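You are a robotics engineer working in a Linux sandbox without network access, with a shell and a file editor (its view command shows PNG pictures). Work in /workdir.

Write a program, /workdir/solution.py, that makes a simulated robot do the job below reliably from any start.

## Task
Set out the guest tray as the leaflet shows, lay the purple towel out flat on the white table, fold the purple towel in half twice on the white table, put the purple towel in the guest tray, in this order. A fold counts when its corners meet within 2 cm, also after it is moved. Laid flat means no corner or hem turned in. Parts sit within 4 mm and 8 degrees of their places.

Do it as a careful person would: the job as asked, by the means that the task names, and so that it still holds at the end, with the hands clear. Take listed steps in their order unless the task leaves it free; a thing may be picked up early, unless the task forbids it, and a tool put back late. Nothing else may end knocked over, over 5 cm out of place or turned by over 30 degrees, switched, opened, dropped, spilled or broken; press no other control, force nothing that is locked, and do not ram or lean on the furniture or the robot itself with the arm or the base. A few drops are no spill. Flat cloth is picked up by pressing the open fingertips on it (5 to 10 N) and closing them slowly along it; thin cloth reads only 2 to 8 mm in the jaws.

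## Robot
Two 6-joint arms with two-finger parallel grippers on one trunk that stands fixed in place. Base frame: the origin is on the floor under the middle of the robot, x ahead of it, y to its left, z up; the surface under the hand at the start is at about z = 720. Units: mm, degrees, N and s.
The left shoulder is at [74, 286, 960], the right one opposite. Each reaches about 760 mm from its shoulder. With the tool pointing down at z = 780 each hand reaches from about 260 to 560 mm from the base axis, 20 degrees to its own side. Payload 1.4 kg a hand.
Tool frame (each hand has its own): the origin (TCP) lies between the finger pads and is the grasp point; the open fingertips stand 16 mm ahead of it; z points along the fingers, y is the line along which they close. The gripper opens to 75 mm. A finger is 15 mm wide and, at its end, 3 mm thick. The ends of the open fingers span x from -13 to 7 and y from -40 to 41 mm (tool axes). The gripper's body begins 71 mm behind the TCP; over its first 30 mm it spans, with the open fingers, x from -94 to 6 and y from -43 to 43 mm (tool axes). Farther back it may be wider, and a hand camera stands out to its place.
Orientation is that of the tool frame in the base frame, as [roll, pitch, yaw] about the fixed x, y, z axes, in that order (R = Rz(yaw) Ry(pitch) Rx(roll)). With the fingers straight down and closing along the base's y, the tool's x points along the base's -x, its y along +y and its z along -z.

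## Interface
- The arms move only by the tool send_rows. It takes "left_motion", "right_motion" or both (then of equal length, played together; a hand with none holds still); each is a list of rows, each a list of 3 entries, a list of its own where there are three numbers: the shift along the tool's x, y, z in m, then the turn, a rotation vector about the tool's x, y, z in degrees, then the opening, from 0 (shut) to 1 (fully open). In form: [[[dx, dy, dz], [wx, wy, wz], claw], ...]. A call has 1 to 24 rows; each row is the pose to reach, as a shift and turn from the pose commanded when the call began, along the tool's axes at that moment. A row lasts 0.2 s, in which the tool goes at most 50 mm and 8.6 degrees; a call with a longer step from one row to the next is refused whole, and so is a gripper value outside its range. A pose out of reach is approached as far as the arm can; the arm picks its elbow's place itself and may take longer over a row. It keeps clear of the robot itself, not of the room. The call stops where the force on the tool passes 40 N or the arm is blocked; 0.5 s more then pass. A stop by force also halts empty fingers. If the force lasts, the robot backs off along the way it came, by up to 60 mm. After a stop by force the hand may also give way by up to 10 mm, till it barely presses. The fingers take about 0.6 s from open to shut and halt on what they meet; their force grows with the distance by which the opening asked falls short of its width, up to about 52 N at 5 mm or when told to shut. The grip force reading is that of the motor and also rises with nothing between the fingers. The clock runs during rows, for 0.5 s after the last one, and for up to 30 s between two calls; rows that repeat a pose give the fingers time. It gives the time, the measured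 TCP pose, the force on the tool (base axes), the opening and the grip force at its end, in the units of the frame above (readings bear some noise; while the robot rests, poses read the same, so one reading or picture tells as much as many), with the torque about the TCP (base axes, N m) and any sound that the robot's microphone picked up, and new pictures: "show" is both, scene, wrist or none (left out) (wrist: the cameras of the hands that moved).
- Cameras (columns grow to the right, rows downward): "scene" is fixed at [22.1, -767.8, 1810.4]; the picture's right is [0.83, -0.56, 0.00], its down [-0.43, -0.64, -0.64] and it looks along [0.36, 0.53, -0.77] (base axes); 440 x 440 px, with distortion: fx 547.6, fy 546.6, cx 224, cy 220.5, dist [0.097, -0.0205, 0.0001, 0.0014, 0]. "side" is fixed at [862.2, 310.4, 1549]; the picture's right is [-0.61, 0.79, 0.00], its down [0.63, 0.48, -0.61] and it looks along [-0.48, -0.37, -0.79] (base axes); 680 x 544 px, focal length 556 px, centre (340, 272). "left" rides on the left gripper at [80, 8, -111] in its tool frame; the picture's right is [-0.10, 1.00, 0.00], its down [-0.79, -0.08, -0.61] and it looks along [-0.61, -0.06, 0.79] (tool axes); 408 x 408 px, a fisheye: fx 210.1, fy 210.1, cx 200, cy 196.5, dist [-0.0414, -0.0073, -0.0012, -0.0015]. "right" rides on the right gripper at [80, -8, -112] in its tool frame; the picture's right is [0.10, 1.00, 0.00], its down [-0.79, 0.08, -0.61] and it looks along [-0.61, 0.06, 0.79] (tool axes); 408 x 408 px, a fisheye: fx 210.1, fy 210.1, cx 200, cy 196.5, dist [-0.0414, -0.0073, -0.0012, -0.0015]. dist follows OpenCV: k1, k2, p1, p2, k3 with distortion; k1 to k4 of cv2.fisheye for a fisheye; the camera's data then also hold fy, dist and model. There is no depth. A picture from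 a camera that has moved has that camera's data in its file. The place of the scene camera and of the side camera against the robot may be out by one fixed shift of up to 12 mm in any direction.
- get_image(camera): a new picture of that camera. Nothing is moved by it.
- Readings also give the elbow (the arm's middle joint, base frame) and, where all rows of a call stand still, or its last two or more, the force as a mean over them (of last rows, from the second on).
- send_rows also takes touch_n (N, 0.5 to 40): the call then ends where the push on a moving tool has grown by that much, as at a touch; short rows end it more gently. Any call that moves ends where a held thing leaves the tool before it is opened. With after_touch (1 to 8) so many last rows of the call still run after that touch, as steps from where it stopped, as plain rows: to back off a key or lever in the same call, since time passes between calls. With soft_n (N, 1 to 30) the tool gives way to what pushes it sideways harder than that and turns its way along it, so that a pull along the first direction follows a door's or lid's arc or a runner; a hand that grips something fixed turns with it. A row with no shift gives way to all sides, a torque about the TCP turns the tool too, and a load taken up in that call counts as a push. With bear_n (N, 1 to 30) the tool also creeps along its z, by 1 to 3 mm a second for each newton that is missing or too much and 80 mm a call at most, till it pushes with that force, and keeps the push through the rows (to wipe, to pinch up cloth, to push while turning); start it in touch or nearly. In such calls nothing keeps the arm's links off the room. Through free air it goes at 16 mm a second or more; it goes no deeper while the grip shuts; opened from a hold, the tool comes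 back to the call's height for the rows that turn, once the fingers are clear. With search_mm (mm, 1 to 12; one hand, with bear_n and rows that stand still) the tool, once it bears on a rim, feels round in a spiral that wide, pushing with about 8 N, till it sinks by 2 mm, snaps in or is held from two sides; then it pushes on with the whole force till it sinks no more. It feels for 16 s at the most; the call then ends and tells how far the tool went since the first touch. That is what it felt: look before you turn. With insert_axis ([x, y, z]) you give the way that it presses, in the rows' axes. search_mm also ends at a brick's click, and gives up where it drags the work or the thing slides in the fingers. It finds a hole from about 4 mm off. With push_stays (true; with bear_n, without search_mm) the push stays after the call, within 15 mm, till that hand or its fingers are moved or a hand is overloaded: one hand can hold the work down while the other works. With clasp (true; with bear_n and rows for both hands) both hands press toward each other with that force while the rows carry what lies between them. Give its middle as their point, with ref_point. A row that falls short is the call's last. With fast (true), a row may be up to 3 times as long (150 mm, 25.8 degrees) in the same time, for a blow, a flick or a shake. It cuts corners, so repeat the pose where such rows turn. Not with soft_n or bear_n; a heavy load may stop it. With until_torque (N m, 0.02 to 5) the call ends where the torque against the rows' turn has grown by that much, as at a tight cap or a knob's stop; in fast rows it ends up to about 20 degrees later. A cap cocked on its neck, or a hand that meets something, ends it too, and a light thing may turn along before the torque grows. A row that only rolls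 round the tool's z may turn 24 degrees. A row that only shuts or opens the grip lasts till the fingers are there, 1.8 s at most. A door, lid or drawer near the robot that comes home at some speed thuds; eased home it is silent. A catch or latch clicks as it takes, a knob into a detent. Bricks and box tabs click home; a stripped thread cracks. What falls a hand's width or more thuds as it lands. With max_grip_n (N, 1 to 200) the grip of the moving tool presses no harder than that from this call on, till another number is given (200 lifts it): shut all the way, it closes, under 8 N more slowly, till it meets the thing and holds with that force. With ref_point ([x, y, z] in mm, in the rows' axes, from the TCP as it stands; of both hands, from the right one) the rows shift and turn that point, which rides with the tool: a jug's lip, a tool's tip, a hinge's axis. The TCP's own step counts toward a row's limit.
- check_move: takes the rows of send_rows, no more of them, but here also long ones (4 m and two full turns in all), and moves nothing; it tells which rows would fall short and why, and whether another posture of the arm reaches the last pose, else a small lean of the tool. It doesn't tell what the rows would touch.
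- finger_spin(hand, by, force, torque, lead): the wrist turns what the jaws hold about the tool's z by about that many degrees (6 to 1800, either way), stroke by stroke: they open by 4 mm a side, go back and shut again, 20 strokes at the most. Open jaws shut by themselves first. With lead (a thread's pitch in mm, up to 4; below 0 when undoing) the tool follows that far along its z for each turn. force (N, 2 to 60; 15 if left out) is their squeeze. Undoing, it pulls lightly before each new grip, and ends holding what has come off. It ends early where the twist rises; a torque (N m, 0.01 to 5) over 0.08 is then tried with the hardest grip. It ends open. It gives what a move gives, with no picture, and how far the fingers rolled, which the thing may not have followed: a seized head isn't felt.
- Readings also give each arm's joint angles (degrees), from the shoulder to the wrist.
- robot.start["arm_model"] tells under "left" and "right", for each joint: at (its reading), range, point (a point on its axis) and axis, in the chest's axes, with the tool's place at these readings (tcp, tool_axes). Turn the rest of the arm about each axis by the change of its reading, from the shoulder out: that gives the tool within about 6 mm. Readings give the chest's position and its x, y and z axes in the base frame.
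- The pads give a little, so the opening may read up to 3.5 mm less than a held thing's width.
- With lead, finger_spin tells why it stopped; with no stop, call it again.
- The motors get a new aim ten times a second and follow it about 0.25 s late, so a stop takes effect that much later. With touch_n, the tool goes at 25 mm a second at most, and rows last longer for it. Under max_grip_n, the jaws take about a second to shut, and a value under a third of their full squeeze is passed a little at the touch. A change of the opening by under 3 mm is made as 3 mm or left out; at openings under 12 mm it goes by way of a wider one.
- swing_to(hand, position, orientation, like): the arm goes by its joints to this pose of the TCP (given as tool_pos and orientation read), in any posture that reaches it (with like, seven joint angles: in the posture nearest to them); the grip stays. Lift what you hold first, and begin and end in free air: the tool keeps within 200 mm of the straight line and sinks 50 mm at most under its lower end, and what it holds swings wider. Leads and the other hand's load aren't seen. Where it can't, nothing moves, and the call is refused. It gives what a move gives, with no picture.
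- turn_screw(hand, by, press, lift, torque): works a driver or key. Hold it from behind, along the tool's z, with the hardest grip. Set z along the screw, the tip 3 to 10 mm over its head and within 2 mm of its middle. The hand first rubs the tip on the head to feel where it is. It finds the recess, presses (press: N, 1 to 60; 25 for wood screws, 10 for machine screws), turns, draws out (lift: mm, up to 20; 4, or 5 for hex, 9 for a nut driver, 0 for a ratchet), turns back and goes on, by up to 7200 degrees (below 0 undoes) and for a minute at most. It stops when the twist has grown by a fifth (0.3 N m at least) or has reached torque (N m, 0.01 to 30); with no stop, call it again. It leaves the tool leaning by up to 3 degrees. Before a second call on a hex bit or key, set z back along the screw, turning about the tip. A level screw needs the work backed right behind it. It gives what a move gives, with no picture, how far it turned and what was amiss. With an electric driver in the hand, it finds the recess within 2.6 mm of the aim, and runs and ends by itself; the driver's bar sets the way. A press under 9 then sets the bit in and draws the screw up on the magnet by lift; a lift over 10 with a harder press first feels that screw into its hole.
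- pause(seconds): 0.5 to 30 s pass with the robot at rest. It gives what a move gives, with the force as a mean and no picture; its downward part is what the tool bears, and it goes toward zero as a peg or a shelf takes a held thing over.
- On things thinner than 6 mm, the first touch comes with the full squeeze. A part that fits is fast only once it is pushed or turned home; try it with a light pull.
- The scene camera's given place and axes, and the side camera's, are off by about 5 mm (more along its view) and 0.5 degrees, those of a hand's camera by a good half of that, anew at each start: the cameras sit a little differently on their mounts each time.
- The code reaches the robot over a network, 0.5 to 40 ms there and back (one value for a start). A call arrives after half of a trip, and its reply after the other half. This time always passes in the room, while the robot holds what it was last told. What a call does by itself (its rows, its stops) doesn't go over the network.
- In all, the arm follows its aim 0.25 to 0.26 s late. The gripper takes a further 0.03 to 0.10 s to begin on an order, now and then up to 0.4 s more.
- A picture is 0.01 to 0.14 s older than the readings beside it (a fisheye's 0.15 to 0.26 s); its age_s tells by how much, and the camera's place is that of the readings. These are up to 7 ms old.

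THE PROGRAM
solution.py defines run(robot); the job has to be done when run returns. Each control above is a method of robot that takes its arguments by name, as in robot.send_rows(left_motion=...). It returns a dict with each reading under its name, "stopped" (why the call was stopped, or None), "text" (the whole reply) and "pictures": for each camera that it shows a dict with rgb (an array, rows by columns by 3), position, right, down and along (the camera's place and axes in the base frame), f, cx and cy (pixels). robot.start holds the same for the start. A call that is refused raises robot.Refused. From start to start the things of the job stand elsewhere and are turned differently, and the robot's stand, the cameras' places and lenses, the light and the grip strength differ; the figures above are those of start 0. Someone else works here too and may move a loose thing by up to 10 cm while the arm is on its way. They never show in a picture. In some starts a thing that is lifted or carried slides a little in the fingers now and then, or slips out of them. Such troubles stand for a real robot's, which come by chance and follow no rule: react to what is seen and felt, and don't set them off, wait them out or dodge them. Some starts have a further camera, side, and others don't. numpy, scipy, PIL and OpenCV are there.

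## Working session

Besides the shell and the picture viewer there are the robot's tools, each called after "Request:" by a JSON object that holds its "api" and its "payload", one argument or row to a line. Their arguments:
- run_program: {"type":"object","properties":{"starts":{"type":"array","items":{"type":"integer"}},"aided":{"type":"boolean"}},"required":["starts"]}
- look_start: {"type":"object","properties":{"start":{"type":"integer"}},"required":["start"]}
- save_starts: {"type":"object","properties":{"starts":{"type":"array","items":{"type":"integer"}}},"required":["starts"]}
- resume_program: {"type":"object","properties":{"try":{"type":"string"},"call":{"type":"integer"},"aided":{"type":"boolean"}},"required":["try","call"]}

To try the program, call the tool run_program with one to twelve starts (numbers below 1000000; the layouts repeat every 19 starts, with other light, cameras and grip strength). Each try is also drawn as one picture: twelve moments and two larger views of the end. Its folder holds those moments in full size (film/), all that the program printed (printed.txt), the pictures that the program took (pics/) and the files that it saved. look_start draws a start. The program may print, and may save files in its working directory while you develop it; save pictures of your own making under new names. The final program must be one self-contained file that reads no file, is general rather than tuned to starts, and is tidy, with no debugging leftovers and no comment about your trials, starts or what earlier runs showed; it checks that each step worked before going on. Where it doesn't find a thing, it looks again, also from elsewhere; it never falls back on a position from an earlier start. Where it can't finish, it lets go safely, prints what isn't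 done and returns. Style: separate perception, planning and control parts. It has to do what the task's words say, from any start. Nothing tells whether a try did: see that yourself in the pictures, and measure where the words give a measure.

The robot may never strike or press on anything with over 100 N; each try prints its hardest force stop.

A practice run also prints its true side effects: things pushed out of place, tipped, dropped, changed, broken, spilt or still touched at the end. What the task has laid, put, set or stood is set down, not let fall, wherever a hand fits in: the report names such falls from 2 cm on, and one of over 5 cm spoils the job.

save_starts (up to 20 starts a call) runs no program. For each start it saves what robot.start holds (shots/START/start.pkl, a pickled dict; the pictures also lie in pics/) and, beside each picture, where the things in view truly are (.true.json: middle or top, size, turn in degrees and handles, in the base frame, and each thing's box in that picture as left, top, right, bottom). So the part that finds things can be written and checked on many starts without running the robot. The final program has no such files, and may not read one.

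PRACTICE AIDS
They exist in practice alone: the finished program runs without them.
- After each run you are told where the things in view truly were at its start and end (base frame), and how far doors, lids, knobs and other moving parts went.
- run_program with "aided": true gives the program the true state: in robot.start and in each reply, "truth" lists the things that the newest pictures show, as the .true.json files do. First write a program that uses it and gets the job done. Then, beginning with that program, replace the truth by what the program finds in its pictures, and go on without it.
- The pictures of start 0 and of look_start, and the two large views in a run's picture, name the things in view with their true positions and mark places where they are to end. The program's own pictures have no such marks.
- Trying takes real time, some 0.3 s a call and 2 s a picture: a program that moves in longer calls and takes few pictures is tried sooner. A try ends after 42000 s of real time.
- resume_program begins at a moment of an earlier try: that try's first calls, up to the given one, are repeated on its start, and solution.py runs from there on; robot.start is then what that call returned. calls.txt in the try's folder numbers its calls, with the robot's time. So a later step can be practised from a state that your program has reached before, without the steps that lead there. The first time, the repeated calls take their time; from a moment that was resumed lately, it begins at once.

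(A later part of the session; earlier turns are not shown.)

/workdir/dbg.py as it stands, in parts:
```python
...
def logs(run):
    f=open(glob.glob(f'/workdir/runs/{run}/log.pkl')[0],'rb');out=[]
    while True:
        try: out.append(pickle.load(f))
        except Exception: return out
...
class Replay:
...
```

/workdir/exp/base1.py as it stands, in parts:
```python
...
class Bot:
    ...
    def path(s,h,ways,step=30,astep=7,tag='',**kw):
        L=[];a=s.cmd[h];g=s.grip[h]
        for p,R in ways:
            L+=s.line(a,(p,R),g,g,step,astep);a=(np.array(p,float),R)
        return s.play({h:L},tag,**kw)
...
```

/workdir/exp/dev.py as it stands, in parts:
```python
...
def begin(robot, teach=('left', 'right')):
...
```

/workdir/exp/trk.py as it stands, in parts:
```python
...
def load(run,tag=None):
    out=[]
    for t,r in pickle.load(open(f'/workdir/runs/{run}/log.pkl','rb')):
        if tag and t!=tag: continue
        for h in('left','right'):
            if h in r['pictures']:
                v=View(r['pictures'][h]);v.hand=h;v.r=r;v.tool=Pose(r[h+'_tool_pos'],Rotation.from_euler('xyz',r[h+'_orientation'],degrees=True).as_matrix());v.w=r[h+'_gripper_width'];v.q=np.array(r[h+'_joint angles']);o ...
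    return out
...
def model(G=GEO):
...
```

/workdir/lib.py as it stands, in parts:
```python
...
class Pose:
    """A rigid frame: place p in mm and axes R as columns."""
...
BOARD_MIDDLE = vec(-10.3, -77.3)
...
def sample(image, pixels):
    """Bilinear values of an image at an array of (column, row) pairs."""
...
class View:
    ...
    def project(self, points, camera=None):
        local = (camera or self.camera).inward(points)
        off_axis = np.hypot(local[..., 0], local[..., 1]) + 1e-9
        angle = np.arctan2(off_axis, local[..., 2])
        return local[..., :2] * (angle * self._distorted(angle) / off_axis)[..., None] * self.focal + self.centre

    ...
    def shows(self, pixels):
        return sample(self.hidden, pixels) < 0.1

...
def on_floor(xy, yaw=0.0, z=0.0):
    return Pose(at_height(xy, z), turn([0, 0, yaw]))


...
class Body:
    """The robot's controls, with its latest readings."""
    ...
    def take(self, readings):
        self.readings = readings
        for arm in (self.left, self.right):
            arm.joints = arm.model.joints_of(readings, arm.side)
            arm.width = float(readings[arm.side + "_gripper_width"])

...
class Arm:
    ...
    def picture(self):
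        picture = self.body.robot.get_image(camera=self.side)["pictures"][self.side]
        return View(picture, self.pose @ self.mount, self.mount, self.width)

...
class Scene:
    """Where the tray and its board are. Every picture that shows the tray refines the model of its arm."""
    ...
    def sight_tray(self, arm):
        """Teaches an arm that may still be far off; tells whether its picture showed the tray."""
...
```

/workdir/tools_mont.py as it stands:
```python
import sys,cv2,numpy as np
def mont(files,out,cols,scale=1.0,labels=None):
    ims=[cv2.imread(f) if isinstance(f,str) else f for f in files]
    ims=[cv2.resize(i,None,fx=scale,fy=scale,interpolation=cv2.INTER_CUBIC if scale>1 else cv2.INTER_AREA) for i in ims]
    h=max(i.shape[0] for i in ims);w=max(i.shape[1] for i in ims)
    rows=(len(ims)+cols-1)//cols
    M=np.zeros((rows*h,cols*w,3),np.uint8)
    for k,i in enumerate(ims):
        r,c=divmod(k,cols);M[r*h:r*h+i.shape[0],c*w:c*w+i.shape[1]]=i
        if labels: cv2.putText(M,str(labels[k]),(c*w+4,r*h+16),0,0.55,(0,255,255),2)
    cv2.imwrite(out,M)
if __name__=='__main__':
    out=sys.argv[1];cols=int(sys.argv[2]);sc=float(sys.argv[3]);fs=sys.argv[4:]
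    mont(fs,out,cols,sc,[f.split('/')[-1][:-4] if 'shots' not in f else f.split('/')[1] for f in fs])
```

Request:
{"api": "run_program", "payload": {
  "starts": [2,21,40,59],
  "aided": true
}}

```text
start 2: the program ran to its end; ended at 34 s after 173 calls; force stops 0; side effects: none; picture: runs/012_start2/film.png
truly, at the start (base frame, mm): small shampoo bottle middle [415.0, -435.0, 770.0], turned -83.0 degrees; small conditioner bottle middle [488.0, -356.0, 770.0], turned -94.0 degrees; small body wash bottle middle [480.0, -435.0, 770.0], turned -97.0 degrees; small lotion bottle middle [415.0, -365.0, 770.0], turned -97.0 degrees; china soap dish middle [325.0, -373.0, 736.0], turned -88.0 degrees; guest soap middle [240.0, -445.0, 739.0], turned -92.0 degrees; cotton pad jar middle [354.0, -460.0, 756.0], turned -68.0 degrees; wooden jar lid middle [228.0, -370.0, 737.0], turned -88.0 degrees; purple towel middle [569.0, 234.0, 733.0], its own corners [[618.0, 57.0, 727.0], [711.0, 312.0, 723.0], [489.0, 411.0, 725.0], [426.0, 160.0, 723.0]], 54% lying open; white table top [565.0, -310.0, 720.0], turned -90.0 degrees; guest tray top [355.0, -105.0, 734.0], turned -90.0 degrees; bamboo guest tray middle [355.0, -162.0, 741.0], turned -90.0 degrees; green work board middle [345.0, -240.0, 724.0], turned -90.0 degrees
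truly, at the end (base frame, mm): small shampoo bottle middle [415.0, -435.0, 770.0], turned -83.0 degrees; small conditioner bottle middle [488.0, -356.0, 770.0], turned -94.0 degrees; small body wash bottle middle [480.0, -435.0, 770.0], turned -97.0 degrees; small lotion bottle middle [415.0, -365.0, 770.0], turned -97.0 degrees; china soap dish middle [325.0, -373.0, 736.0], turned -88.0 degrees; guest soap middle [240.0, -445.0, 739.0], turned -92.0 degrees; cotton pad jar middle [354.0, -460.0, 756.0], turned -68.0 degrees; wooden jar lid middle [228.0, -370.0, 737.0], turned -88.0 degrees; purple towel middle [569.0, 234.0, 733.0], its own corners [[618.0, 57.0, 727.0], [711.0, 312.0, 723.0], [489.0, 411.0, 725.0], [426.0, 160.0, 723.0]], 54% lying open; white table top [565.0, -310.0, 720.0], turned -90.0 degrees; guest tray top [355.0, -105.0, 734.0], turned -90.0 degrees; bamboo guest tray middle [355.0, -162.0, 741.0], turned -90.0 degrees; green work board middle [345.0, -240.0, 724.0], turned -90.0 degrees; guest tray leaflet middle [666.0, -341.0, 853.0], turned -91.0 degrees

start 21: the program ran to its end; ended at 32 s after 161 calls; force stops 0; side effects: none; picture: runs/012_start21/film.png
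truly, at the start (base frame, mm): small shampoo bottle middle [415.0, -435.0, 770.0], turned -83.0 degrees; small conditioner bottle middle [488.0, -356.0, 770.0], turned -94.0 degrees; small body wash bottle middle [480.0, -435.0, 770.0], turned -97.0 degrees; small lotion bottle middle [415.0, -365.0, 770.0], turned -97.0 degrees; china soap dish middle [325.0, -373.0, 736.0], turned -88.0 degrees; guest soap middle [240.0, -445.0, 739.0], turned -92.0 degrees; cotton pad jar middle [354.0, -460.0, 756.0], turned -68.0 degrees; wooden jar lid middle [228.0, -370.0, 737.0], turned -88.0 degrees; purple towel middle [569.0, 234.0, 733.0], its own corners [[618.0, 57.0, 727.0], [711.0, 312.0, 723.0], [489.0, 411.0, 725.0], [426.0, 160.0, 723.0]], 54% lying open; white table top [565.0, -310.0, 720.0], turned -90.0 degrees; guest tray top [355.0, -105.0, 734.0], turned -90.0 degrees; bamboo guest tray middle [355.0, -162.0, 741.0], turned -90.0 degrees; green work board middle [345.0, -240.0, 724.0], turned -90.0 degrees
truly, at the end (base frame, mm): small shampoo bottle middle [415.0, -435.0, 770.0], turned -83.0 degrees; small conditioner bottle middle [488.0, -356.0, 770.0], turned -94.0 degrees; small body wash bottle middle [480.0, -435.0, 770.0], turned -97.0 degrees; small lotion bottle middle [415.0, -365.0, 770.0], turned -97.0 degrees; china soap dish middle [325.0, -373.0, 736.0], turned -88.0 degrees; guest soap middle [240.0, -445.0, 739.0], turned -92.0 degrees; cotton pad jar middle [354.0, -460.0, 756.0], turned -68.0 degrees; wooden jar lid middle [228.0, -370.0, 737.0], turned -88.0 degrees; purple towel middle [569.0, 234.0, 733.0], its own corners [[618.0, 57.0, 727.0], [711.0, 312.0, 723.0], [489.0, 411.0, 725.0], [426.0, 160.0, 723.0]], 54%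 lying open; white table top [565.0, -310.0, 720.0], turned -90.0 degrees; guest tray top [355.0, -105.0, 734.0], turned -90.0 degrees; bamboo guest tray middle [355.0, -162.0, 741.0], turned -90.0 degrees; green work board middle [345.0, -240.0, 724.0], turned -90.0 degrees; guest tray leaflet middle [666.0, -341.0, 853.0], turned -91.0 degrees

start 40: the program ran to its end; ended at 30 s after 197 calls; force stops 0; side effects: none; picture: runs/012_start40/film.png
truly, at the start (base frame, mm): small shampoo bottle middle [415.0, -435.0, 770.0], turned -83.0 degrees; small conditioner bottle middle [488.0, -356.0, 770.0], turned -94.0 degrees; small body wash bottle middle [480.0, -435.0, 770.0], turned -97.0 degrees; small lotion bottle middle [415.0, -365.0, 770.0], turned -97.0 degrees; china soap dish middle [325.0, -373.0, 736.0], turned -88.0 degrees; guest soap middle [240.0, -445.0, 739.0], turned -92.0 degrees; cotton pad jar middle [354.0, -460.0, 756.0], turned -68.0 degrees; wooden jar lid middle [228.0, -370.0, 737.0], turned -88.0 degrees; purple towel middle [569.0, 234.0, 733.0], its own corners [[618.0, 57.0, 727.0], [711.0, 312.0, 723.0], [489.0, 411.0, 725.0], [426.0, 160.0, 723.0]], 54% lying open; white table top [565.0, -310.0, 720.0], turned -90.0 degrees; guest tray top [355.0, -105.0, 734.0], turned -90.0 degrees; bamboo guest tray middle [355.0, -162.0, 741.0], turned -90.0 degrees; green work board middle [345.0, -240.0, 724.0], turned -90.0 degrees
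truly, at the end (base frame, mm): small shampoo bottle middle [415.0, -435.0, 770.0], turned -83.0 degrees; small conditioner bottle middle [488.0, -356.0, 770.0], turned -94.0 degrees; small body wash bottle middle [480.0, -435.0, 770.0], turned -97.0 degrees; small lotion bottle middle [415.0, -365.0, 770.0], turned -97.0 degrees; china soap dish middle [325.0, -373.0, 736.0], turned -88.0 degrees; guest soap middle [240.0, -445.0, 739.0], turned -92.0 degrees; cotton pad jar middle [354.0, -460.0, 756.0], turned -68.0 degrees; wooden jar lid middle [228.0, -370.0, 737.0], turned -88.0 degrees; purple towel middle [569.0, 234.0, 733.0], its own corners [[618.0, 57.0, 727.0], [711.0, 312.0, 723.0], [489.0, 411.0, 725.0], [426.0, 160.0, 723.0]], 54% lying open; white table top [565.0, -310.0, 720.0], turned -90.0 degrees; guest tray top [355.0, -105.0, 734.0], turned -90.0 degrees; bamboo guest tray middle [355.0, -162.0, 741.0], turned -90.0 degrees; green work board middle [345.0, -240.0, 724.0], turned -90.0 degrees; guest tray leaflet middle [666.0, -341.0, 853.0], turned -91.0 degrees

start 59: the program ran to its end; ended at 30 s after 107 calls; force stops 0; side effects: none; picture: runs/012_start59/film.png
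truly, at the start (base frame, mm): small shampoo bottle middle [415.0, -435.0, 770.0], turned -83.0 degrees; small conditioner bottle middle [488.0, -356.0, 770.0], turned -94.0 degrees; small body wash bottle middle [480.0, -435.0, 770.0], turned -97.0 degrees; small lotion bottle middle [415.0, -365.0, 770.0], turned -97.0 degrees; china soap dish middle [325.0, -373.0, 736.0], turned -88.0 degrees; guest soap middle [240.0, -445.0, 739.0], turned -92.0 degrees; cotton pad jar middle [354.0, -460.0, 756.0], turned -68.0 degrees; wooden jar lid middle [228.0, -370.0, 737.0], turned -88.0 degrees; purple towel middle [569.0, 234.0, 733.0], its own corners [[618.0, 57.0, 727.0], [711.0, 312.0, 723.0], [489.0, 411.0, 725.0], [426.0, 160.0, 723.0]], 54% lying open; white table top [565.0, -310.0, 720.0], turned -90.0 degrees; guest tray top [355.0, -105.0, 734.0], turned -90.0 degrees; bamboo guest tray middle [355.0, -162.0, 741.0], turned -90.0 degrees; green work board middle [345.0, -240.0, 724.0], turned -90.0 degrees
truly, at the end (base frame, mm): small shampoo bottle middle [415.0, -435.0, 770.0], turned -83.0 degrees; small conditioner bottle middle [488.0, -356.0, 770.0], turned -94.0 degrees; small body wash bottle middle [480.0, -435.0, 770.0], turned -97.0 degrees; small lotion bottle middle [415.0, -365.0, 770.0], turned -97.0 degrees; china soap dish middle [325.0, -373.0, 736.0], turned -88.0 degrees; guest soap middle [240.0, -445.0, 739.0], turned -92.0 degrees; cotton pad jar middle [354.0, -460.0, 756.0], turned -68.0 degrees; wooden jar lid middle [228.0, -370.0, 737.0], turned -88.0 degrees; purple towel middle [569.0, 234.0, 733.0], its own corners [[618.0, 57.0, 727.0], [711.0, 312.0, 723.0], [489.0, 411.0, 725.0], [426.0, 160.0, 723.0]], 54%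 lying open; white table top [565.0, -310.0, 720.0], turned -90.0 degrees; guest tray top [355.0, -105.0, 734.0], turned -90.0 degrees; bamboo guest tray middle [355.0, -162.0, 741.0], turned -90.0 degrees; green work board middle [345.0, -240.0, 724.0], turned -90.0 degrees; guest tray leaflet middle [666.0, -341.0, 853.0], turned -91.0 degrees
```

Request:
{"api": "run_program", "payload": {
  "starts": [7,45],
  "aided": true
}}

```text
start 7: the program ran to its end; ended at 32 s after 173 calls; force stops 0; side effects: none; picture: runs/013_start7/film.png
truly, at the start (base frame, mm): small shampoo bottle middle [402.0, -365.0, 770.0], turned -173.0 degrees; small conditioner bottle middle [480.0, -265.0, 770.0], turned -84.0 degrees; small body wash bottle middle [480.0, -335.0, 770.0], turned -97.0 degrees; small lotion bottle middle [415.0, -265.0, 770.0], turned -97.0 degrees; china soap dish middle [325.0, -273.0, 736.0], turned -88.0 degrees; guest soap middle [240.0, -345.0, 739.0], turned -92.0 degrees; cotton pad jar middle [337.0, -353.0, 756.0], turned -90.0 degrees; wooden jar lid middle [228.0, -270.0, 737.0], turned -88.0 degrees; purple towel middle [464.0, 329.0, 733.0], its own corners [[498.0, 149.0, 727.0], [612.0, 396.0, 723.0], [398.0, 512.0, 725.0], [316.0, 268.0, 723.0]], 54% lying open; white table top [565.0, -210.0, 720.0], turned -90.0 degrees; guest tray top [355.0, -5.0, 734.0], turned -90.0 degrees; bamboo guest tray middle [355.0, -62.0, 741.0], turned -90.0 degrees; green work board middle [345.0, -140.0, 724.0], turned -90.0 degrees
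truly, at the end (base frame, mm): small shampoo bottle middle [402.0, -365.0, 770.0], turned -173.0 degrees; small conditioner bottle middle [480.0, -265.0, 770.0], turned -84.0 degrees; small body wash bottle middle [480.0, -335.0, 770.0], turned -97.0 degrees; small lotion bottle middle [415.0, -265.0, 770.0], turned -97.0 degrees; china soap dish middle [325.0, -273.0, 736.0], turned -88.0 degrees; guest soap middle [240.0, -345.0, 739.0], turned -92.0 degrees; cotton pad jar middle [337.0, -353.0, 756.0], turned -90.0 degrees; wooden jar lid middle [228.0, -270.0, 737.0], turned -88.0 degrees; purple towel middle [464.0, 329.0, 733.0], its own corners [[498.0, 149.0, 727.0], [612.0, 396.0, 723.0], [398.0, 512.0, 725.0], [316.0, 268.0, 723.0]], 54% lying open; white table top [565.0, -210.0, 720.0], turned -90.0 degrees; guest tray top [355.0, -5.0, 734.0], turned -90.0 degrees; green work board middle [345.0, -140.0, 724.0], turned -90.0 degrees; bamboo guest tray middle [355.0, -62.0, 741.0], turned -90.0 degrees; guest tray leaflet middle [671.0, -221.0, 853.0], turned -104.0 degrees

start 45: the program ran to its end; ended at 28 s after 197 calls; force stops 0; side effects: none; picture: runs/013_start45/film.png
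truly, at the start (base frame, mm): small shampoo bottle middle [402.0, -365.0, 770.0], turned -173.0 degrees; small conditioner bottle middle [480.0, -265.0, 770.0], turned -84.0 degrees; small body wash bottle middle [480.0, -335.0, 770.0], turned -97.0 degrees; small lotion bottle middle [415.0, -265.0, 770.0], turned -97.0 degrees; china soap dish middle [325.0, -273.0, 736.0], turned -88.0 degrees; guest soap middle [240.0, -345.0, 739.0], turned -92.0 degrees; cotton pad jar middle [337.0, -353.0, 756.0], turned -90.0 degrees; wooden jar lid middle [228.0, -270.0, 737.0], turned -88.0 degrees; purple towel middle [464.0, 329.0, 733.0], its own corners [[498.0, 149.0, 727.0], [612.0, 396.0, 723.0], [398.0, 512.0, 725.0], [316.0, 268.0, 723.0]], 54% lying open; white table top [565.0, -210.0, 720.0], turned -90.0 degrees; guest tray top [355.0, -5.0, 734.0], turned -90.0 degrees; bamboo guest tray middle [355.0, -62.0, 741.0], turned -90.0 degrees; green work board middle [345.0, -140.0, 724.0], turned -90.0 degrees; guest tray leaflet middle [671.0, -221.0, 853.0], turned -104.0 degrees
truly, at the end (base frame, mm): small shampoo bottle middle [402.0, -365.0, 770.0], turned -173.0 degrees; small conditioner bottle middle [480.0, -265.0, 770.0], turned -84.0 degrees; small body wash bottle middle [480.0, -335.0, 770.0], turned -97.0 degrees; small lotion bottle middle [415.0, -265.0, 770.0], turned -97.0 degrees; china soap dish middle [325.0, -273.0, 736.0], turned -88.0 degrees; guest soap middle [240.0, -345.0, 739.0], turned -92.0 degrees; cotton pad jar middle [337.0, -353.0, 756.0], turned -90.0 degrees; wooden jar lid middle [228.0, -270.0, 737.0], turned -88.0 degrees; purple towel middle [464.0, 329.0, 733.0], its own corners [[498.0, 149.0, 727.0],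 [612.0, 396.0, 723.0], [398.0, 512.0, 725.0], [316.0, 268.0, 723.0]], 54% lying open; white table top [565.0, -210.0, 720.0], turned -90.0 degrees; guest tray top [355.0, -5.0, 734.0], turned -90.0 degrees; green work board middle [345.0, -140.0, 724.0], turned -90.0 degrees; bamboo guest tray middle [355.0, -62.0, 741.0], turned -90.0 degrees; guest tray leaflet middle [671.0, -221.0, 853.0], turned -104.0 degrees
```

```bash
cd /workdir; for d in runs/012* runs/013*; do echo == $d $(stat -c %y $d/solution.py $d/out.txt | cut -c12-19); cut -c1-420 $d/out.txt | tail -n +2; done
```

```text
== runs/012_start2 12:16:48 12:20:07
      L:   60/0     45/0     20/0      0/0      0/15     0/-15  -30/0    -45/0    -45/15   -90/0    -90/15  -120/0  
{'left hand would fall short': 'row 6 (row 6: the arm would meet the other arm; short by 18.0 mm and 0.0 degrees; another posture of the arm reaches the last pose)'}
{'left hand would fall short': 'row 6 (row 6: the arm would meet the other arm; short by 10.0 mm and 0.0 degrees; another posture of the arm reaches the last pose)'}
{'left hand would fall short': 'row 4 (row 4: the arm would meet the other arm; short by 3.0 mm and 0.0 degrees; another posture of the arm reaches the last pose)'}
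(90, 0)        78       70       63       71      121       88       89       91      121       92      111       74    
(90, 15)       88       78      102      110      113       97       60       60      118       97      104      118    
(90, 30)       78      106      113       72      127       60       77       83      129      110      120      135    
(60, 15)       87       77      102      110      113       99       60       60      118       93      105      114    
(45, 0)       111      105       63       71      157       68       87       91      157       89      146       65    
(45, 15)       87       76      105      107      112      100       60       60      116       92      103      114    
(45, 30)       60       65       82       60       89       60       60       60       91       60       81       82    
(20, 10)       97Rb     91Rb    119Rb    107Rb    127Rb    114Rb     75Rb     85Rb    131Rb     63Rb    113Rb    139Rb  
(0, 0)        132      117      156      163      166      159       66       69      164       65      154      187    
(0, -15)      212      213      187      155      143      140      107       79       74       91      210      198    
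(120, 15)      86       73      100      107      109       96       60       70      113      104      101      125    
(135, 15, 45)   60Rb     60Rb     60Rb     60Rb     60Rb     60Rb     60Rb     60Rb     60Rb     60Rb     60Rb     60Rb  
(160, 15, 60)   60Rb     60Rb     60Rb     60Rb     60Rb     60Rb     60Rb     60Rb     60Rb     60Rb     60Rb     70Rb  
#17 t=26 w=198 done
== runs/012_start21 12:16:52 12:20:01
      L:   60/0     45/0     20/0      0/0      0/15     0/-15  -30/0    -45/0    -45/15   -90/0    -90/15  -120/0  
{'left hand would fall short': 'row 6 (row 6: the arm would meet the other arm; short by 13.0 mm and 0.0 degrees; another posture of the arm reaches the last pose)'}
{'left hand would fall short': 'row 6 (row 6: the arm would meet the other arm; short by 5.0 mm and 0.0 degrees; another posture of the arm reaches the last pose)'}
{'left hand would fall short': 'row 4 (row 4: the arm would meet the other arm; short by 17.0 mm and 0.0 degrees; another posture of the arm reaches the last pose)'}
(90, 0)        73       65       77       96      116      244      111      109      114       73      102      119    
(90, 15)       76       64       60       60      105      114       60       60      105       91       91      114    
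(90, 30)       77       94       98       60      124       60       64       67      122       93      109      119    
(60, 15)       73       60       82       60      103      115       60       60      102       88       89      110    
(45, 0)       106       99       91       65      153      158       77       74      151      131      137      153    
(45, 15)       72       60       82       60      101      117       60       60      101       88       88      109    
(45, 30)       60Rb     60Rb     60Rb     60Rb     86Rb     60Rb     60Rb     60Rb     87Rb     60Rb     68Rb     66Rb  
(20, 10)       90Rb     71Rb     60Rb     60Rb    121Rb    114Rb     68Rb     76Rb    117Rb    109Rb    106Rb    133Rb  
(0, 0)        111      101      140      146      163      106      111      118      160      149      146      172    
(0, -15) no reach
(120, 15)      73       60       60       60      109      115       60       65      105       97       95      120    
(135, 15, 45)   60Rb     60Rb     60Rb     60Rb     60Rb     60Rb     60Rb     60Rb     60Rb     60Rb     60Rb     60Rb  
(160, 15, 60)   60Rb     60Rb     60Rb     60Rb     60Rb     60Rb     60Rb     60Rb     60Rb     60Rb     60Rb     60Rb  
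#17 t=26 w=188 done
== runs/012_start40 12:16:51 12:19:28
body limit (tip x)
left (90, 0)         340r  339r  335r |  214b  214b  186b |  223b  218b  170  |
left (90, 15)        191r  189r  189r |  219b  216b  182b |  219b  216b  170  |
left (90, -15)       254r  251r  244r |  216b  221b  186b |  225b  220b  170  |
left (90, -10, 0)    300r  294r  294r |  203b  202b  170  |  208b  205b  170  |
left (70, 0)         224b  218b  182r |  214b  212b  180b |  222b  216b  170  |
left (45, 0)         250b  211b  170  |  249b  205b  175b |  253b  206b  178b |
left (0, 0)          275b  182b  170  |  269b  227b  205b |  270b  174b  170  |
left (-45, 0)        250b  213b  170  |  242b  208b  170  |  207b  205b  170  |
left (-90, 0)        233b  226b  170  |  222b  221b  186b |  215b  214b  184b |
left (-135, 0)       284b  254b  170  |  274b  252b  204b |  195r  184r  188r |
right (90, 0)         228b  223b  170  |  231b  224b  170  |  236b  227b  170  |
right (90, 15)        227b  223b  170  |  231b  224b  170  |  233b  227b  170  |
right (90, 30)        225b  224b  170  |  229b  227b  170  |  233b  228b  170  |
right (90, 15, 180)   208b  204b  170  |  210b  207b  170  |  217b  212b  170  |
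right (135, 15)       260b  226b  170  |  263b  228b  170  |  266b  229b  170  |
right (60, 15)        241b  225b  170  |  245b  228b  170  |  247b  229b  170  |
right (45, 15)        268b  221b  170  |  272b  224b  170  |  275b  225b  170  |
right (45, 30)        283b  235b  170  |  287b  237b  170  |  291b  238b  170  |
right (0, 0)          270b  180b  170  |  273b  184b  170  |  276b  186b  170  |
right (0, -15)        170   180b  170  |  170   183b  170  |  170   186b  170  |
#17 t=25 w=156 done
== runs/012_start59 12:16:47 12:19:07
side by side
      L:   90/0     70/0     45/0      0/0    -45/0    -90/0    -90/15   -90/30  -135/0  
280 (90, 0)       204      159      147      175      211      231      182      155       80r   
280 (90, 15)      128      105       96      125      160      194      140       92       80r   
280 (90, 30)      122r      60       60       78      121      160      105       60       80r   
280 (45, 15)      128      109       96      121      160      191      139       89       80r   
280 (135, 15)     135      108      101      137      164      198      148       97       80r   
440 (90, 0)       179      157      134      174      197      226      175      123       75r   
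440 (90, 15)      124      104       90      119      151      182      129       81       75r   
440 (90, 30)       86       60       60       68      109      137       88       60       75r   
440 (45, 15)      124      106       87      122      148      179      126       78       75r   
440 (135, 15)     131      110       97      121      161      188      136       87       75r   
#17 t=26 w=139 done
== runs/013_start45 12:21:28 12:23:58
body limit (tip x)
left (90, 0)         299r  299r  298r |  213b  212b  178b |  214b  212b  170  |
left (90, 15)        183r  182r  182r |  214b  214b  170  |  214b  214b  170  |
left (90, -15)       220r  220r  219r |  213b  215b  179b |  215b  212b  170  |
left (90, -10, 0)    258r  258r  258r |  200b  199b  170  |  203b  200b  170  |
left (70, 0)         214b  208b  170  |  209b  208b  170  |  214b  208b  170  |
left (45, 0)         244b  200b  170  |  242b  199b  170  |  243b  200b  170  |
left (0, 0)          260b  170   170  |  257b  217b  187b |  259b  170   170  |
left (-45, 0)        228b  201b  170  |  226b  200b  170  |  209b  200b  170  |
left (-90, 0)        217b  214b  170  |  214b  214b  170  |  214b  212b  182b |
left (-135, 0)       267b  245b  170  |  177r  174r  175r |  198r  187r  187r |
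right (90, 0)         224b  215b  170  |  223b  215b  170  |  227b  215b  170  |
right (90, 15)        222b  210b  170  |  223b  210b  170  |  225b  212b  170  |
right (90, 30)        221b  213b  170  |  223b  215b  170  |  225b  215b  170  |
right (90, 15, 180)   204b  196b  170  |  205b  196b  170  |  208b  199b  170  |
right (135, 15)       251b  214b  170  |  253b  216b  170  |  255b  216b  170  |
right (60, 15)        224b  216b  170  |  223b  217b  170  |  225b  217b  170  |
right (45, 15)        252b  213b  170  |  253b  215b  170  |  255b  215b  170  |
right (45, 30)        266b  228b  170  |  269b  229b  170  |  270b  228b  170  |
right (0, 0)          263b  175b  170  |  263b  176b  170  |  272b  178b  170  |
right (0, -15)        170   175b  170  |  170   176b  170  |  170   176b  170  |
#17 t=25 w=149 done
== runs/013_start7 12:21:29 12:24:38
      L:   60/0     45/0     20/0      0/0      0/15     0/-15  -30/0    -45/0    -45/15   -90/0    -90/15  -120/0  
{'left hand would fall short': 'row 6 (row 6: the arm would meet the other arm; short by 9.0 mm and 0.0 degrees; another posture of the arm reaches the last pose)'}
{'left hand would fall short': 'row 5 (row 5: the arm would meet the other arm; short by 12.0 mm and 0.0 degrees; another posture of the arm reaches the last pose)'}
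{'left hand would fall short': 'row 4 (row 4: the arm would meet the other arm; short by 18.0 mm and 0.0 degrees; another posture of the arm reaches the last pose)'}
(90, 0)        69       72       78       86      111       82      107      109      111      112      101      100    
(90, 15)       76       65       95       60       99       87       72       70      104       72       91      108    
(90, 30)       76       90       64       60      119       60       67       73      120      103      110      124    
(60, 15)       75       64       94       75       98       88       73       72      102       70       90      104    
(45, 0)       101       74       79       86      146       98      107      108      146      112      136       95    
(45, 15)       73       60       89       76       96       88       73       72      100       70       89      102    
(45, 30)       60       60       60       60       77       60       60       60       79       60       70       70    
(20, 10)       81       70       99       89      110      104       73       75      110       84      100       70    
(0, 0)        114       99      145      148      154      140       82       84      153       89      144       70    
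(0, -15)      208      208      183      151      137      133       97       83       63      103      205      121    
(120, 15)      72       60       91       60       99       85       69       71       99       80       91       67    
(135, 15, 45)   60Rb     60Rb     60Rb     60Rb     60Rb     60Rb     60Rb     60Rb     60Rb     65Rb     60Rb     76Rb  
(160, 15, 60)   60       60       60       60       60       60       67       76       60      104       60      126    
#17 t=26 w=188 done
```

```bash
cd /workdir
cat dbg.py src/c_camera.py src/k_scene.py
```

```text
from lib import *
import pickle,glob
from tools_mont import mont
np.set_printoptions(precision=1,suppress=True,linewidth=220)
def logs(run):
    f=open(glob.glob(f'/workdir/runs/{run}/log.pkl')[0],'rb');out=[]
    while True:
        try: out.append(pickle.load(f))
        except Exception: return out
class Done(Exception): pass
class Replay:
    Refused=Done
    def __init__(s,run): s.log=logs(run);s.start=s.log[0][2];s.n=0
    def __getattr__(s,name):
        def call(**kw):
            s.n+=1
            if s.n>=len(s.log) or s.log[s.n][0]!=name: raise Done(f'{s.n} {name}')
            return s.log[s.n][2]
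        return call
def draw(view,points=None,sc=2,col=(0,255,255),im=None,px=None):
    if im is None: im=cv2.resize(np.clip(view.rgb[...,::-1],0,255).astype(np.uint8),None,fx=sc,fy=sc,interpolation=cv2.INTER_CUBIC)
    if points is not None: px=view.project(np.array(points))
    if px is not None:
        for u in px.reshape(-1,2): cv2.circle(im,(int((u[0]+.5)*sc),int((u[1]+.5)*sc)),1,col,-1)
    return im


# =============================================================================
# Perception: pictures and edges
# =============================================================================

WHITE = 170.0


def sample(image, pixels):
    """Bilinear values of an image at an array of (column, row) pairs."""
    flat = pixels.reshape(-1, 2).astype(np.float32)
    padded = np.zeros((-(-len(flat) // 512) * 512 or 512, 2), np.float32)
    padded[:len(flat)] = flat
    values = cv2.remap(image, padded.reshape(-1, 512, 2), None, cv2.INTER_LINEAR, borderMode=cv2.BORDER_REPLICATE)
    return values.reshape((-1,) + image.shape[2:])[:len(flat)].reshape(pixels.shape[:-1] + image.shape[2:])


def camera_pose(picture):
    left, _, right = np.linalg.svd(np.array([picture["right"], picture["down"], picture["along"]], float).T)
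    return Pose(picture["position"], left @ right)


class View:
    """A picture of a hand's fisheye camera, white-balanced on the table, with where it was taken from."""

    def __init__(self, picture, camera, mount, opening):
        self.focal = vec(picture["f"], picture.get("fy", picture["f"]))
        self.centre = vec(picture["cx"], picture["cy"])
        self.bend = np.array(picture["dist"], float)
        self.camera, self.mount, self.opening = camera, mount, opening
        raw = np.asarray(picture["rgb"], np.float32)
        self.hidden = self._behind_gripper(raw.shape[:2])
        self.rgb = raw * (WHITE / self._table_colour(raw))
        self.grey = self.rgb.mean(axis=2)
        hsv = cv2.cvtColor(cv2.GaussianBlur(self.rgb, (0, 0), 0.8), cv2.COLOR_RGB2HSV)
        self.hue, self.saturation, self.value = cv2.split(hsv)

    @property
    def hand(self):
        return self.camera @ self.mount.inverse()

    def _distorted(self, angle):
        square = np.minimum(angle * angle, 2.0)
        return 1 + square * np.polyval(self.bend[::-1], square)

    def project(self, points, camera=None):
        local = (camera or self.camera).inward(points)
        off_axis = np.hypot(local[..., 0], local[..., 1]) + 1e-9
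        angle = np.arctan2(off_axis, local[..., 2])
        return local[..., :2] * (angle * self._distorted(angle) / off_axis)[..., None] * self.focal + self.centre

    def sight(self, pixels):
        """World directions in which these pixels look."""
        flat = (np.asarray(pixels, float) - self.centre) / self.focal
        radius = np.linalg.norm(flat, axis=-1) + 1e-9
        angle = radius
        for _ in range(8):
            angle = radius / self._distorted(angle)
        local = np.concatenate([flat * (np.sin(angle) / radius)[..., None], np.cos(angle)[..., None]], axis=-1)
        return local @ self.camera.R.T

    def on_plane(self, pixels, z):
        way = self.sight(pixels)
        return self.camera.p + way * ((z - self.camera.p[2]) / np.minimum(way[..., 2], -1e-3))[..., None]

    def shows(self, pixels):
        return sample(self.hidden, pixels) < 0.1

    def coloured(self, hue, width, saturation, value=30.0):
        near = np.abs(wrap(self.hue - hue)) < width
        return (near & (self.saturation > saturation) & (self.value > value)).astype(np.float32)

    def pale(self, value=95.0):
        return ((self.saturation < 0.2) & (self.value > value)).astype(np.float32)

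    def unknown(self):
        """Pixels that show the robot itself, or nothing."""
        dark = ((self.value < 70) & (self.saturation < 0.22)).astype(np.uint8)
        return np.maximum(self.hidden, cv2.morphologyEx(dark, cv2.MORPH_OPEN, np.ones((5, 5))))

    def _behind_gripper(self, shape):
        rows, columns = np.indices(shape)
        mask = (np.hypot(columns - self.centre[0], rows - self.centre[1]) > 0.99 * self.focal[0]).astype(np.uint8)
        mask[int(self.project(vec(5.0, 0.0, -52.0), self.mount)[1]):] = 1
        for side in (1, -1):
            inner, outer, end = finger_outline(self.opening, side, FINGER_Z)
            corners = self.project(np.vstack([end, outer, inner[::-1]]), self.mount)
            cv2.fillPoly(mask, [np.round(corners).astype(np.int32)], 1)
        return cv2.dilate(mask, np.ones((5, 5)), borderValue=1).astype(np.float32)

    def _table_colour(self, raw):
        rows, columns = np.indices(raw.shape[:2])[:, ::4, ::4]
        colours = raw[::4, ::4]
        top, low = colours.max(axis=2), colours.min(axis=2)
        downward = self.sight(np.stack([columns, rows], axis=-1))[..., 2] < -0.5
        table = downward & (self.hidden[::4, ::4] == 0) & (top > 95) & (top - low < 0.25 * top)
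        return np.median(colours[table], axis=0) if table.sum() > 50 else np.full(3, WHITE, np.float32)


class Fit:
    """Fitted parameters, their information matrix, and how many of the edge points in sight agree."""

    def __init__(self, values, information, agreeing, in_sight):
        self.values, self.information = values, information
        self.agreeing = int(agreeing)
        self.share = agreeing / max(in_sight, 1)


def outward_normals(pixels, ahead):
    along = ahead - pixels
    along /= np.linalg.norm(along, axis=1)[:, None] + 1e-9
    return np.c_[along[:, 1], -along[:, 0]]


def fit_edges(edges_at, spread, reaches, start=None):
    """Moves a model till its outline lies on edges in the picture.

    edges_at(values) gives (trace, normals, in_sight, rate): trace(values) are the outline's pixels, and
    rate(spots) tells how much each spot along each normal looks like that edge. The values are expected
    within `spread` of zero; `reaches` are the search lengths in pixels, round by round.
    """
    values = np.zeros(len(spread)) if start is None else np.array(start, float)
    prior = np.diag(1.0 / np.asarray(spread, float) ** 2)
    for reach in reaches:
        trace, normals, in_sight, rate = edges_at(values)
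        pixels = trace(values)
        offsets = np.linspace(-reach, reach, 2 * min(int(4 * reach), 20) + 1)
        rating = rate(pixels[:, None] + normals[:, None] * offsets[None, :, None])
        if reach > 3:
            rating = rating * np.exp(-0.35 * (offsets / reach) ** 2)
        best = rating.argmax(axis=1)
        found = in_sight & (rating.max(axis=1) > 0) & (best > 0) & (best < len(offsets) - 1)
        slopes = np.stack([np.sum((trace(values + 0.1 * axis) - pixels) * normals, axis=1) / 0.1
                           for axis in np.eye(len(values))], axis=1)[found]
        misses = offsets[best][found]
        step = np.zeros(len(values))
        for scale in (reach, reach / 2, reach / 4, reach / 4):
            weights = 1 / (1 + ((misses - slopes @ step) / scale) ** 2) ** 2
            information = slopes.T @ (slopes * weights[:, None])
            step = np.linalg.solve(information + prior, slopes.T @ (weights * misses) - prior @ values)
        values = values + step
    return Fit(values, information, np.sum(np.abs(misses - slopes @ step) < 0.8), in_sight.sum())


def finger_outline(opening, side, heights):
    """Inner edge, outer edge and end of one finger as its own camera sees it, in the tool frame."""
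    pad, same = opening / 2, np.ones(len(heights))
    inner = np.c_[np.interp(-heights, -FINGER_Z, FINGER_BACK_X), same * side * (pad + 0.6), heights]
    outer = np.c_[same * FINGER_FRONT_X, side * (pad + np.interp(-heights, -FINGER_Z, FINGER_OUTER_Y)), heights]
    return inner, outer, (FINGER_END + vec(0, pad, 0)) * vec(1, side, 1)


def measure_mount(view, given):
    """Where the camera sits on its hand, from the outline of the open fingers; None if that isn't clear."""
    heights = np.arange(11.0, -40.0, -2.0)
    points, ahead = [], []
    for side in (1, -1):
        inner, outer, end = finger_outline(view.opening, side, heights)
        inner_ahead = finger_outline(view.opening, side, heights + 0.5 * side)[0]
        outer_ahead = finger_outline(view.opening, side, heights - 0.5 * side)[1]
        points += [inner, outer, [end] * 4]
        ahead += [inner_ahead, outer_ahead, [end + vec(0, 0.5, 0)] * 4]
    points, ahead = np.vstack(points), np.vstack(ahead)

    def edges_at(values):
        normals = outward_normals(view.project(points, given.nudged(values)), view.project(ahead, given.nudged(values)))

        def rate(spots):
            step = sample(view.grey, spots + normals[:, None]) - sample(view.grey, spots - normals[:, None])
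            finger = sample(view.value, spots - 2.5 * normals[:, None]) < 85
            return (step - 8) * finger

        return lambda v: view.project(points, given.nudged(v)), normals, np.ones(len(points), bool), rate

    fit = fit_edges(edges_at, vec(4, 4, 4, 0.3, 0.3, 0.3), (12, 8, 5, 3, 2, 2))
    return fit.values if fit.share > 0.6 else None


# =============================================================================
# The job: finding the tray, and teaching each arm where it truly is
# =============================================================================


class Scene:
    """Where the tray and its board are. Every picture that shows the tray refines the model of its arm."""

    def __init__(self, body):
        self.body = body
        self.tray = self.board = None

    def look(self, arm):
        view = arm.picture()
        fit = fit_tray(view, self.tray, vec(3, 3, 3, 0.6, 0.6, 0.6), (5, 3, 2, 2))
        if fit.share < 0.4 and fit.agreeing < 150 and self._find_moved_tray(view):
            return view
        if fit.agreeing > 45 and fit.share > 0.4:
            view.camera = view.camera.nudged(fit.values)
            arm.model.learn(arm.joints, arm.mount, view.camera, fit.information)
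        return view

    def _find_moved_tray(self, view):
        rough = search_tray(view, self.tray.yaw + np.arange(-30.0, 31.0, 5.0))
        if rough is None:
            return False
        fit = fit_tray(view, rough, vec(15, 15, 1, 0.2, 0.2, 4), (10, 7, 5, 3, 2, 2))
        if fit.agreeing < 150 or fit.share < 0.6:
            return False
        tray = view.camera @ view.camera.nudged(fit.values).inverse() @ rough
        self.tray = on_floor(tray.outward(UP * TRAY_TOP), tray.yaw)
        return True

    def sight_tray(self, arm):
        """Teaches an arm that may still be far off; tells whether its picture showed the tray."""
        view = arm.picture()
        arm.learn_mount(view)
        tray = self.tray or search_tray(view)
        if tray is None:
            return False
        for start in (view.camera, match_tray_area(view, tray)):
            view.camera = start
            for reaches in ((12, 9, 7, 5, 3, 2), (4, 3, 2, 2)):
                fit = fit_tray(view, tray, vec(60, 60, 60, 10, 10, 10), reaches)
                view.camera = view.camera.nudged(fit.values)
            if fit.agreeing > 130 and fit.share > 0.55:
                if self.tray is None:
                    self.tray, self.board = tray, tray @ on_floor(BOARD_MIDDLE)
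                arm.model.learn(arm.joints, arm.mount, view.camera, fit.information)
                return True
        return False

    def find_tray(self):
        left, right = self.body.left, self.body.right
        if self.sight_tray(left) or self.sight_tray(right):
            return
        for y in (-200.0, -350.0, -80.0):
            right.move(Pose((380, y, 980), hand_axes()), dwell=2)
            if self.sight_tray(right):
                return
        raise Trouble("the tray isn't found")

    def teach(self, arm, poses):
        seen = 0
        for pose in poses:
            if arm.model.room(pose) > 5:
                arm.move(pose, dwell=2)
                seen += self.sight_tray(arm)
        if seen < 2:
            raise Trouble(f"the {arm.side} hand's camera doesn't show the tray clearly")
```

```bash
cd /workdir && cat >> dbg.py <<'E'
def views(run):
    """[(n, side, View, true corners, hand pose)] of a run that began with begin()"""
    import os
    fn=f'/workdir/tmp/v_{run}.pkl';log=logs(run)
    rp=Replay(run);body=Body(rp);scene=Scene(body);truth={}
    def tr(res):
        for t in res.get('truth',[]): truth[t['name']]=t
    tr(log[0][2])
    if os.path.exists(fn): saved=pickle.load(open(fn,'rb'))
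    else:
        if truth: scene.tray=on_floor(truth['bamboo guest tray']['centre']);scene.board=scene.tray@on_floor(BOARD_MIDDLE)
        for n,(name,kw,res) in enumerate(log[:17]):
            if name=='get_image' and kw['camera'] in('left','right'):
                rp.n=n-1;scene.sight_tray(getattr(body,kw['camera']))
            elif n and 'clock' in res and 'left_tool_pos' in res: body.take(res)
        saved={a.side:(a.model.errors,a.mount.p,a.mount.R) for a in(body.left,body.right)};pickle.dump(saved,open(fn,'wb'))
    for a in(body.left,body.right): a.model.errors=saved[a.side][0];a.mount=Pose(*saved[a.side][1:])
    out=[]
    for n,(name,kw,res) in enumerate(log):
        tr(res)
        if 'left_joint angles' in res and name!='get_image': body.take(res)
        if n>8 and name=='get_image' and kw['camera'] in('left','right'):
            a=getattr(body,kw['camera']);rp.n=n-1
            out.append((n,a.side,a.picture(),np.array(truth['purple towel']['own_corners']) if truth else None,a.pose))
    return out
def topdown(v,x0,x1,y0,y1,z=724,res=1.0):
    X,Y=np.meshgrid(np.arange(x1,x0,-res),np.arange(y1,y0,-res),indexing='ij');px=v.project(np.stack([X,Y,X*0+z],-1))
    im=np.clip(sample(v.rgb,px),0,255)*(0.3+0.7*v.shows(px))[...,None]
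    return np.ascontiguousarray(im[...,::-1].astype(np.uint8)),(lambda p:(int((y1-p[1])/res),int((x1-p[0])/res)))
E
python - <<'E'
from dbg import *
V=views('011_start22');ims=[];lab=[]
for n,s,v,C,P in V:
    if n in(19,35,36,46,47,49,50,52,53,59,60,64):
        im,f=topdown(v,190,730,-90,310,724,1.25)
        for c in C: cv2.circle(im,f(c),2,(0,0,255),-1)
        ims.append(im);lab.append(f'{n}{s[0]}')
mont(ims,'tmp/a.png',6,1,lab)
E
```

```text
(no output)
```

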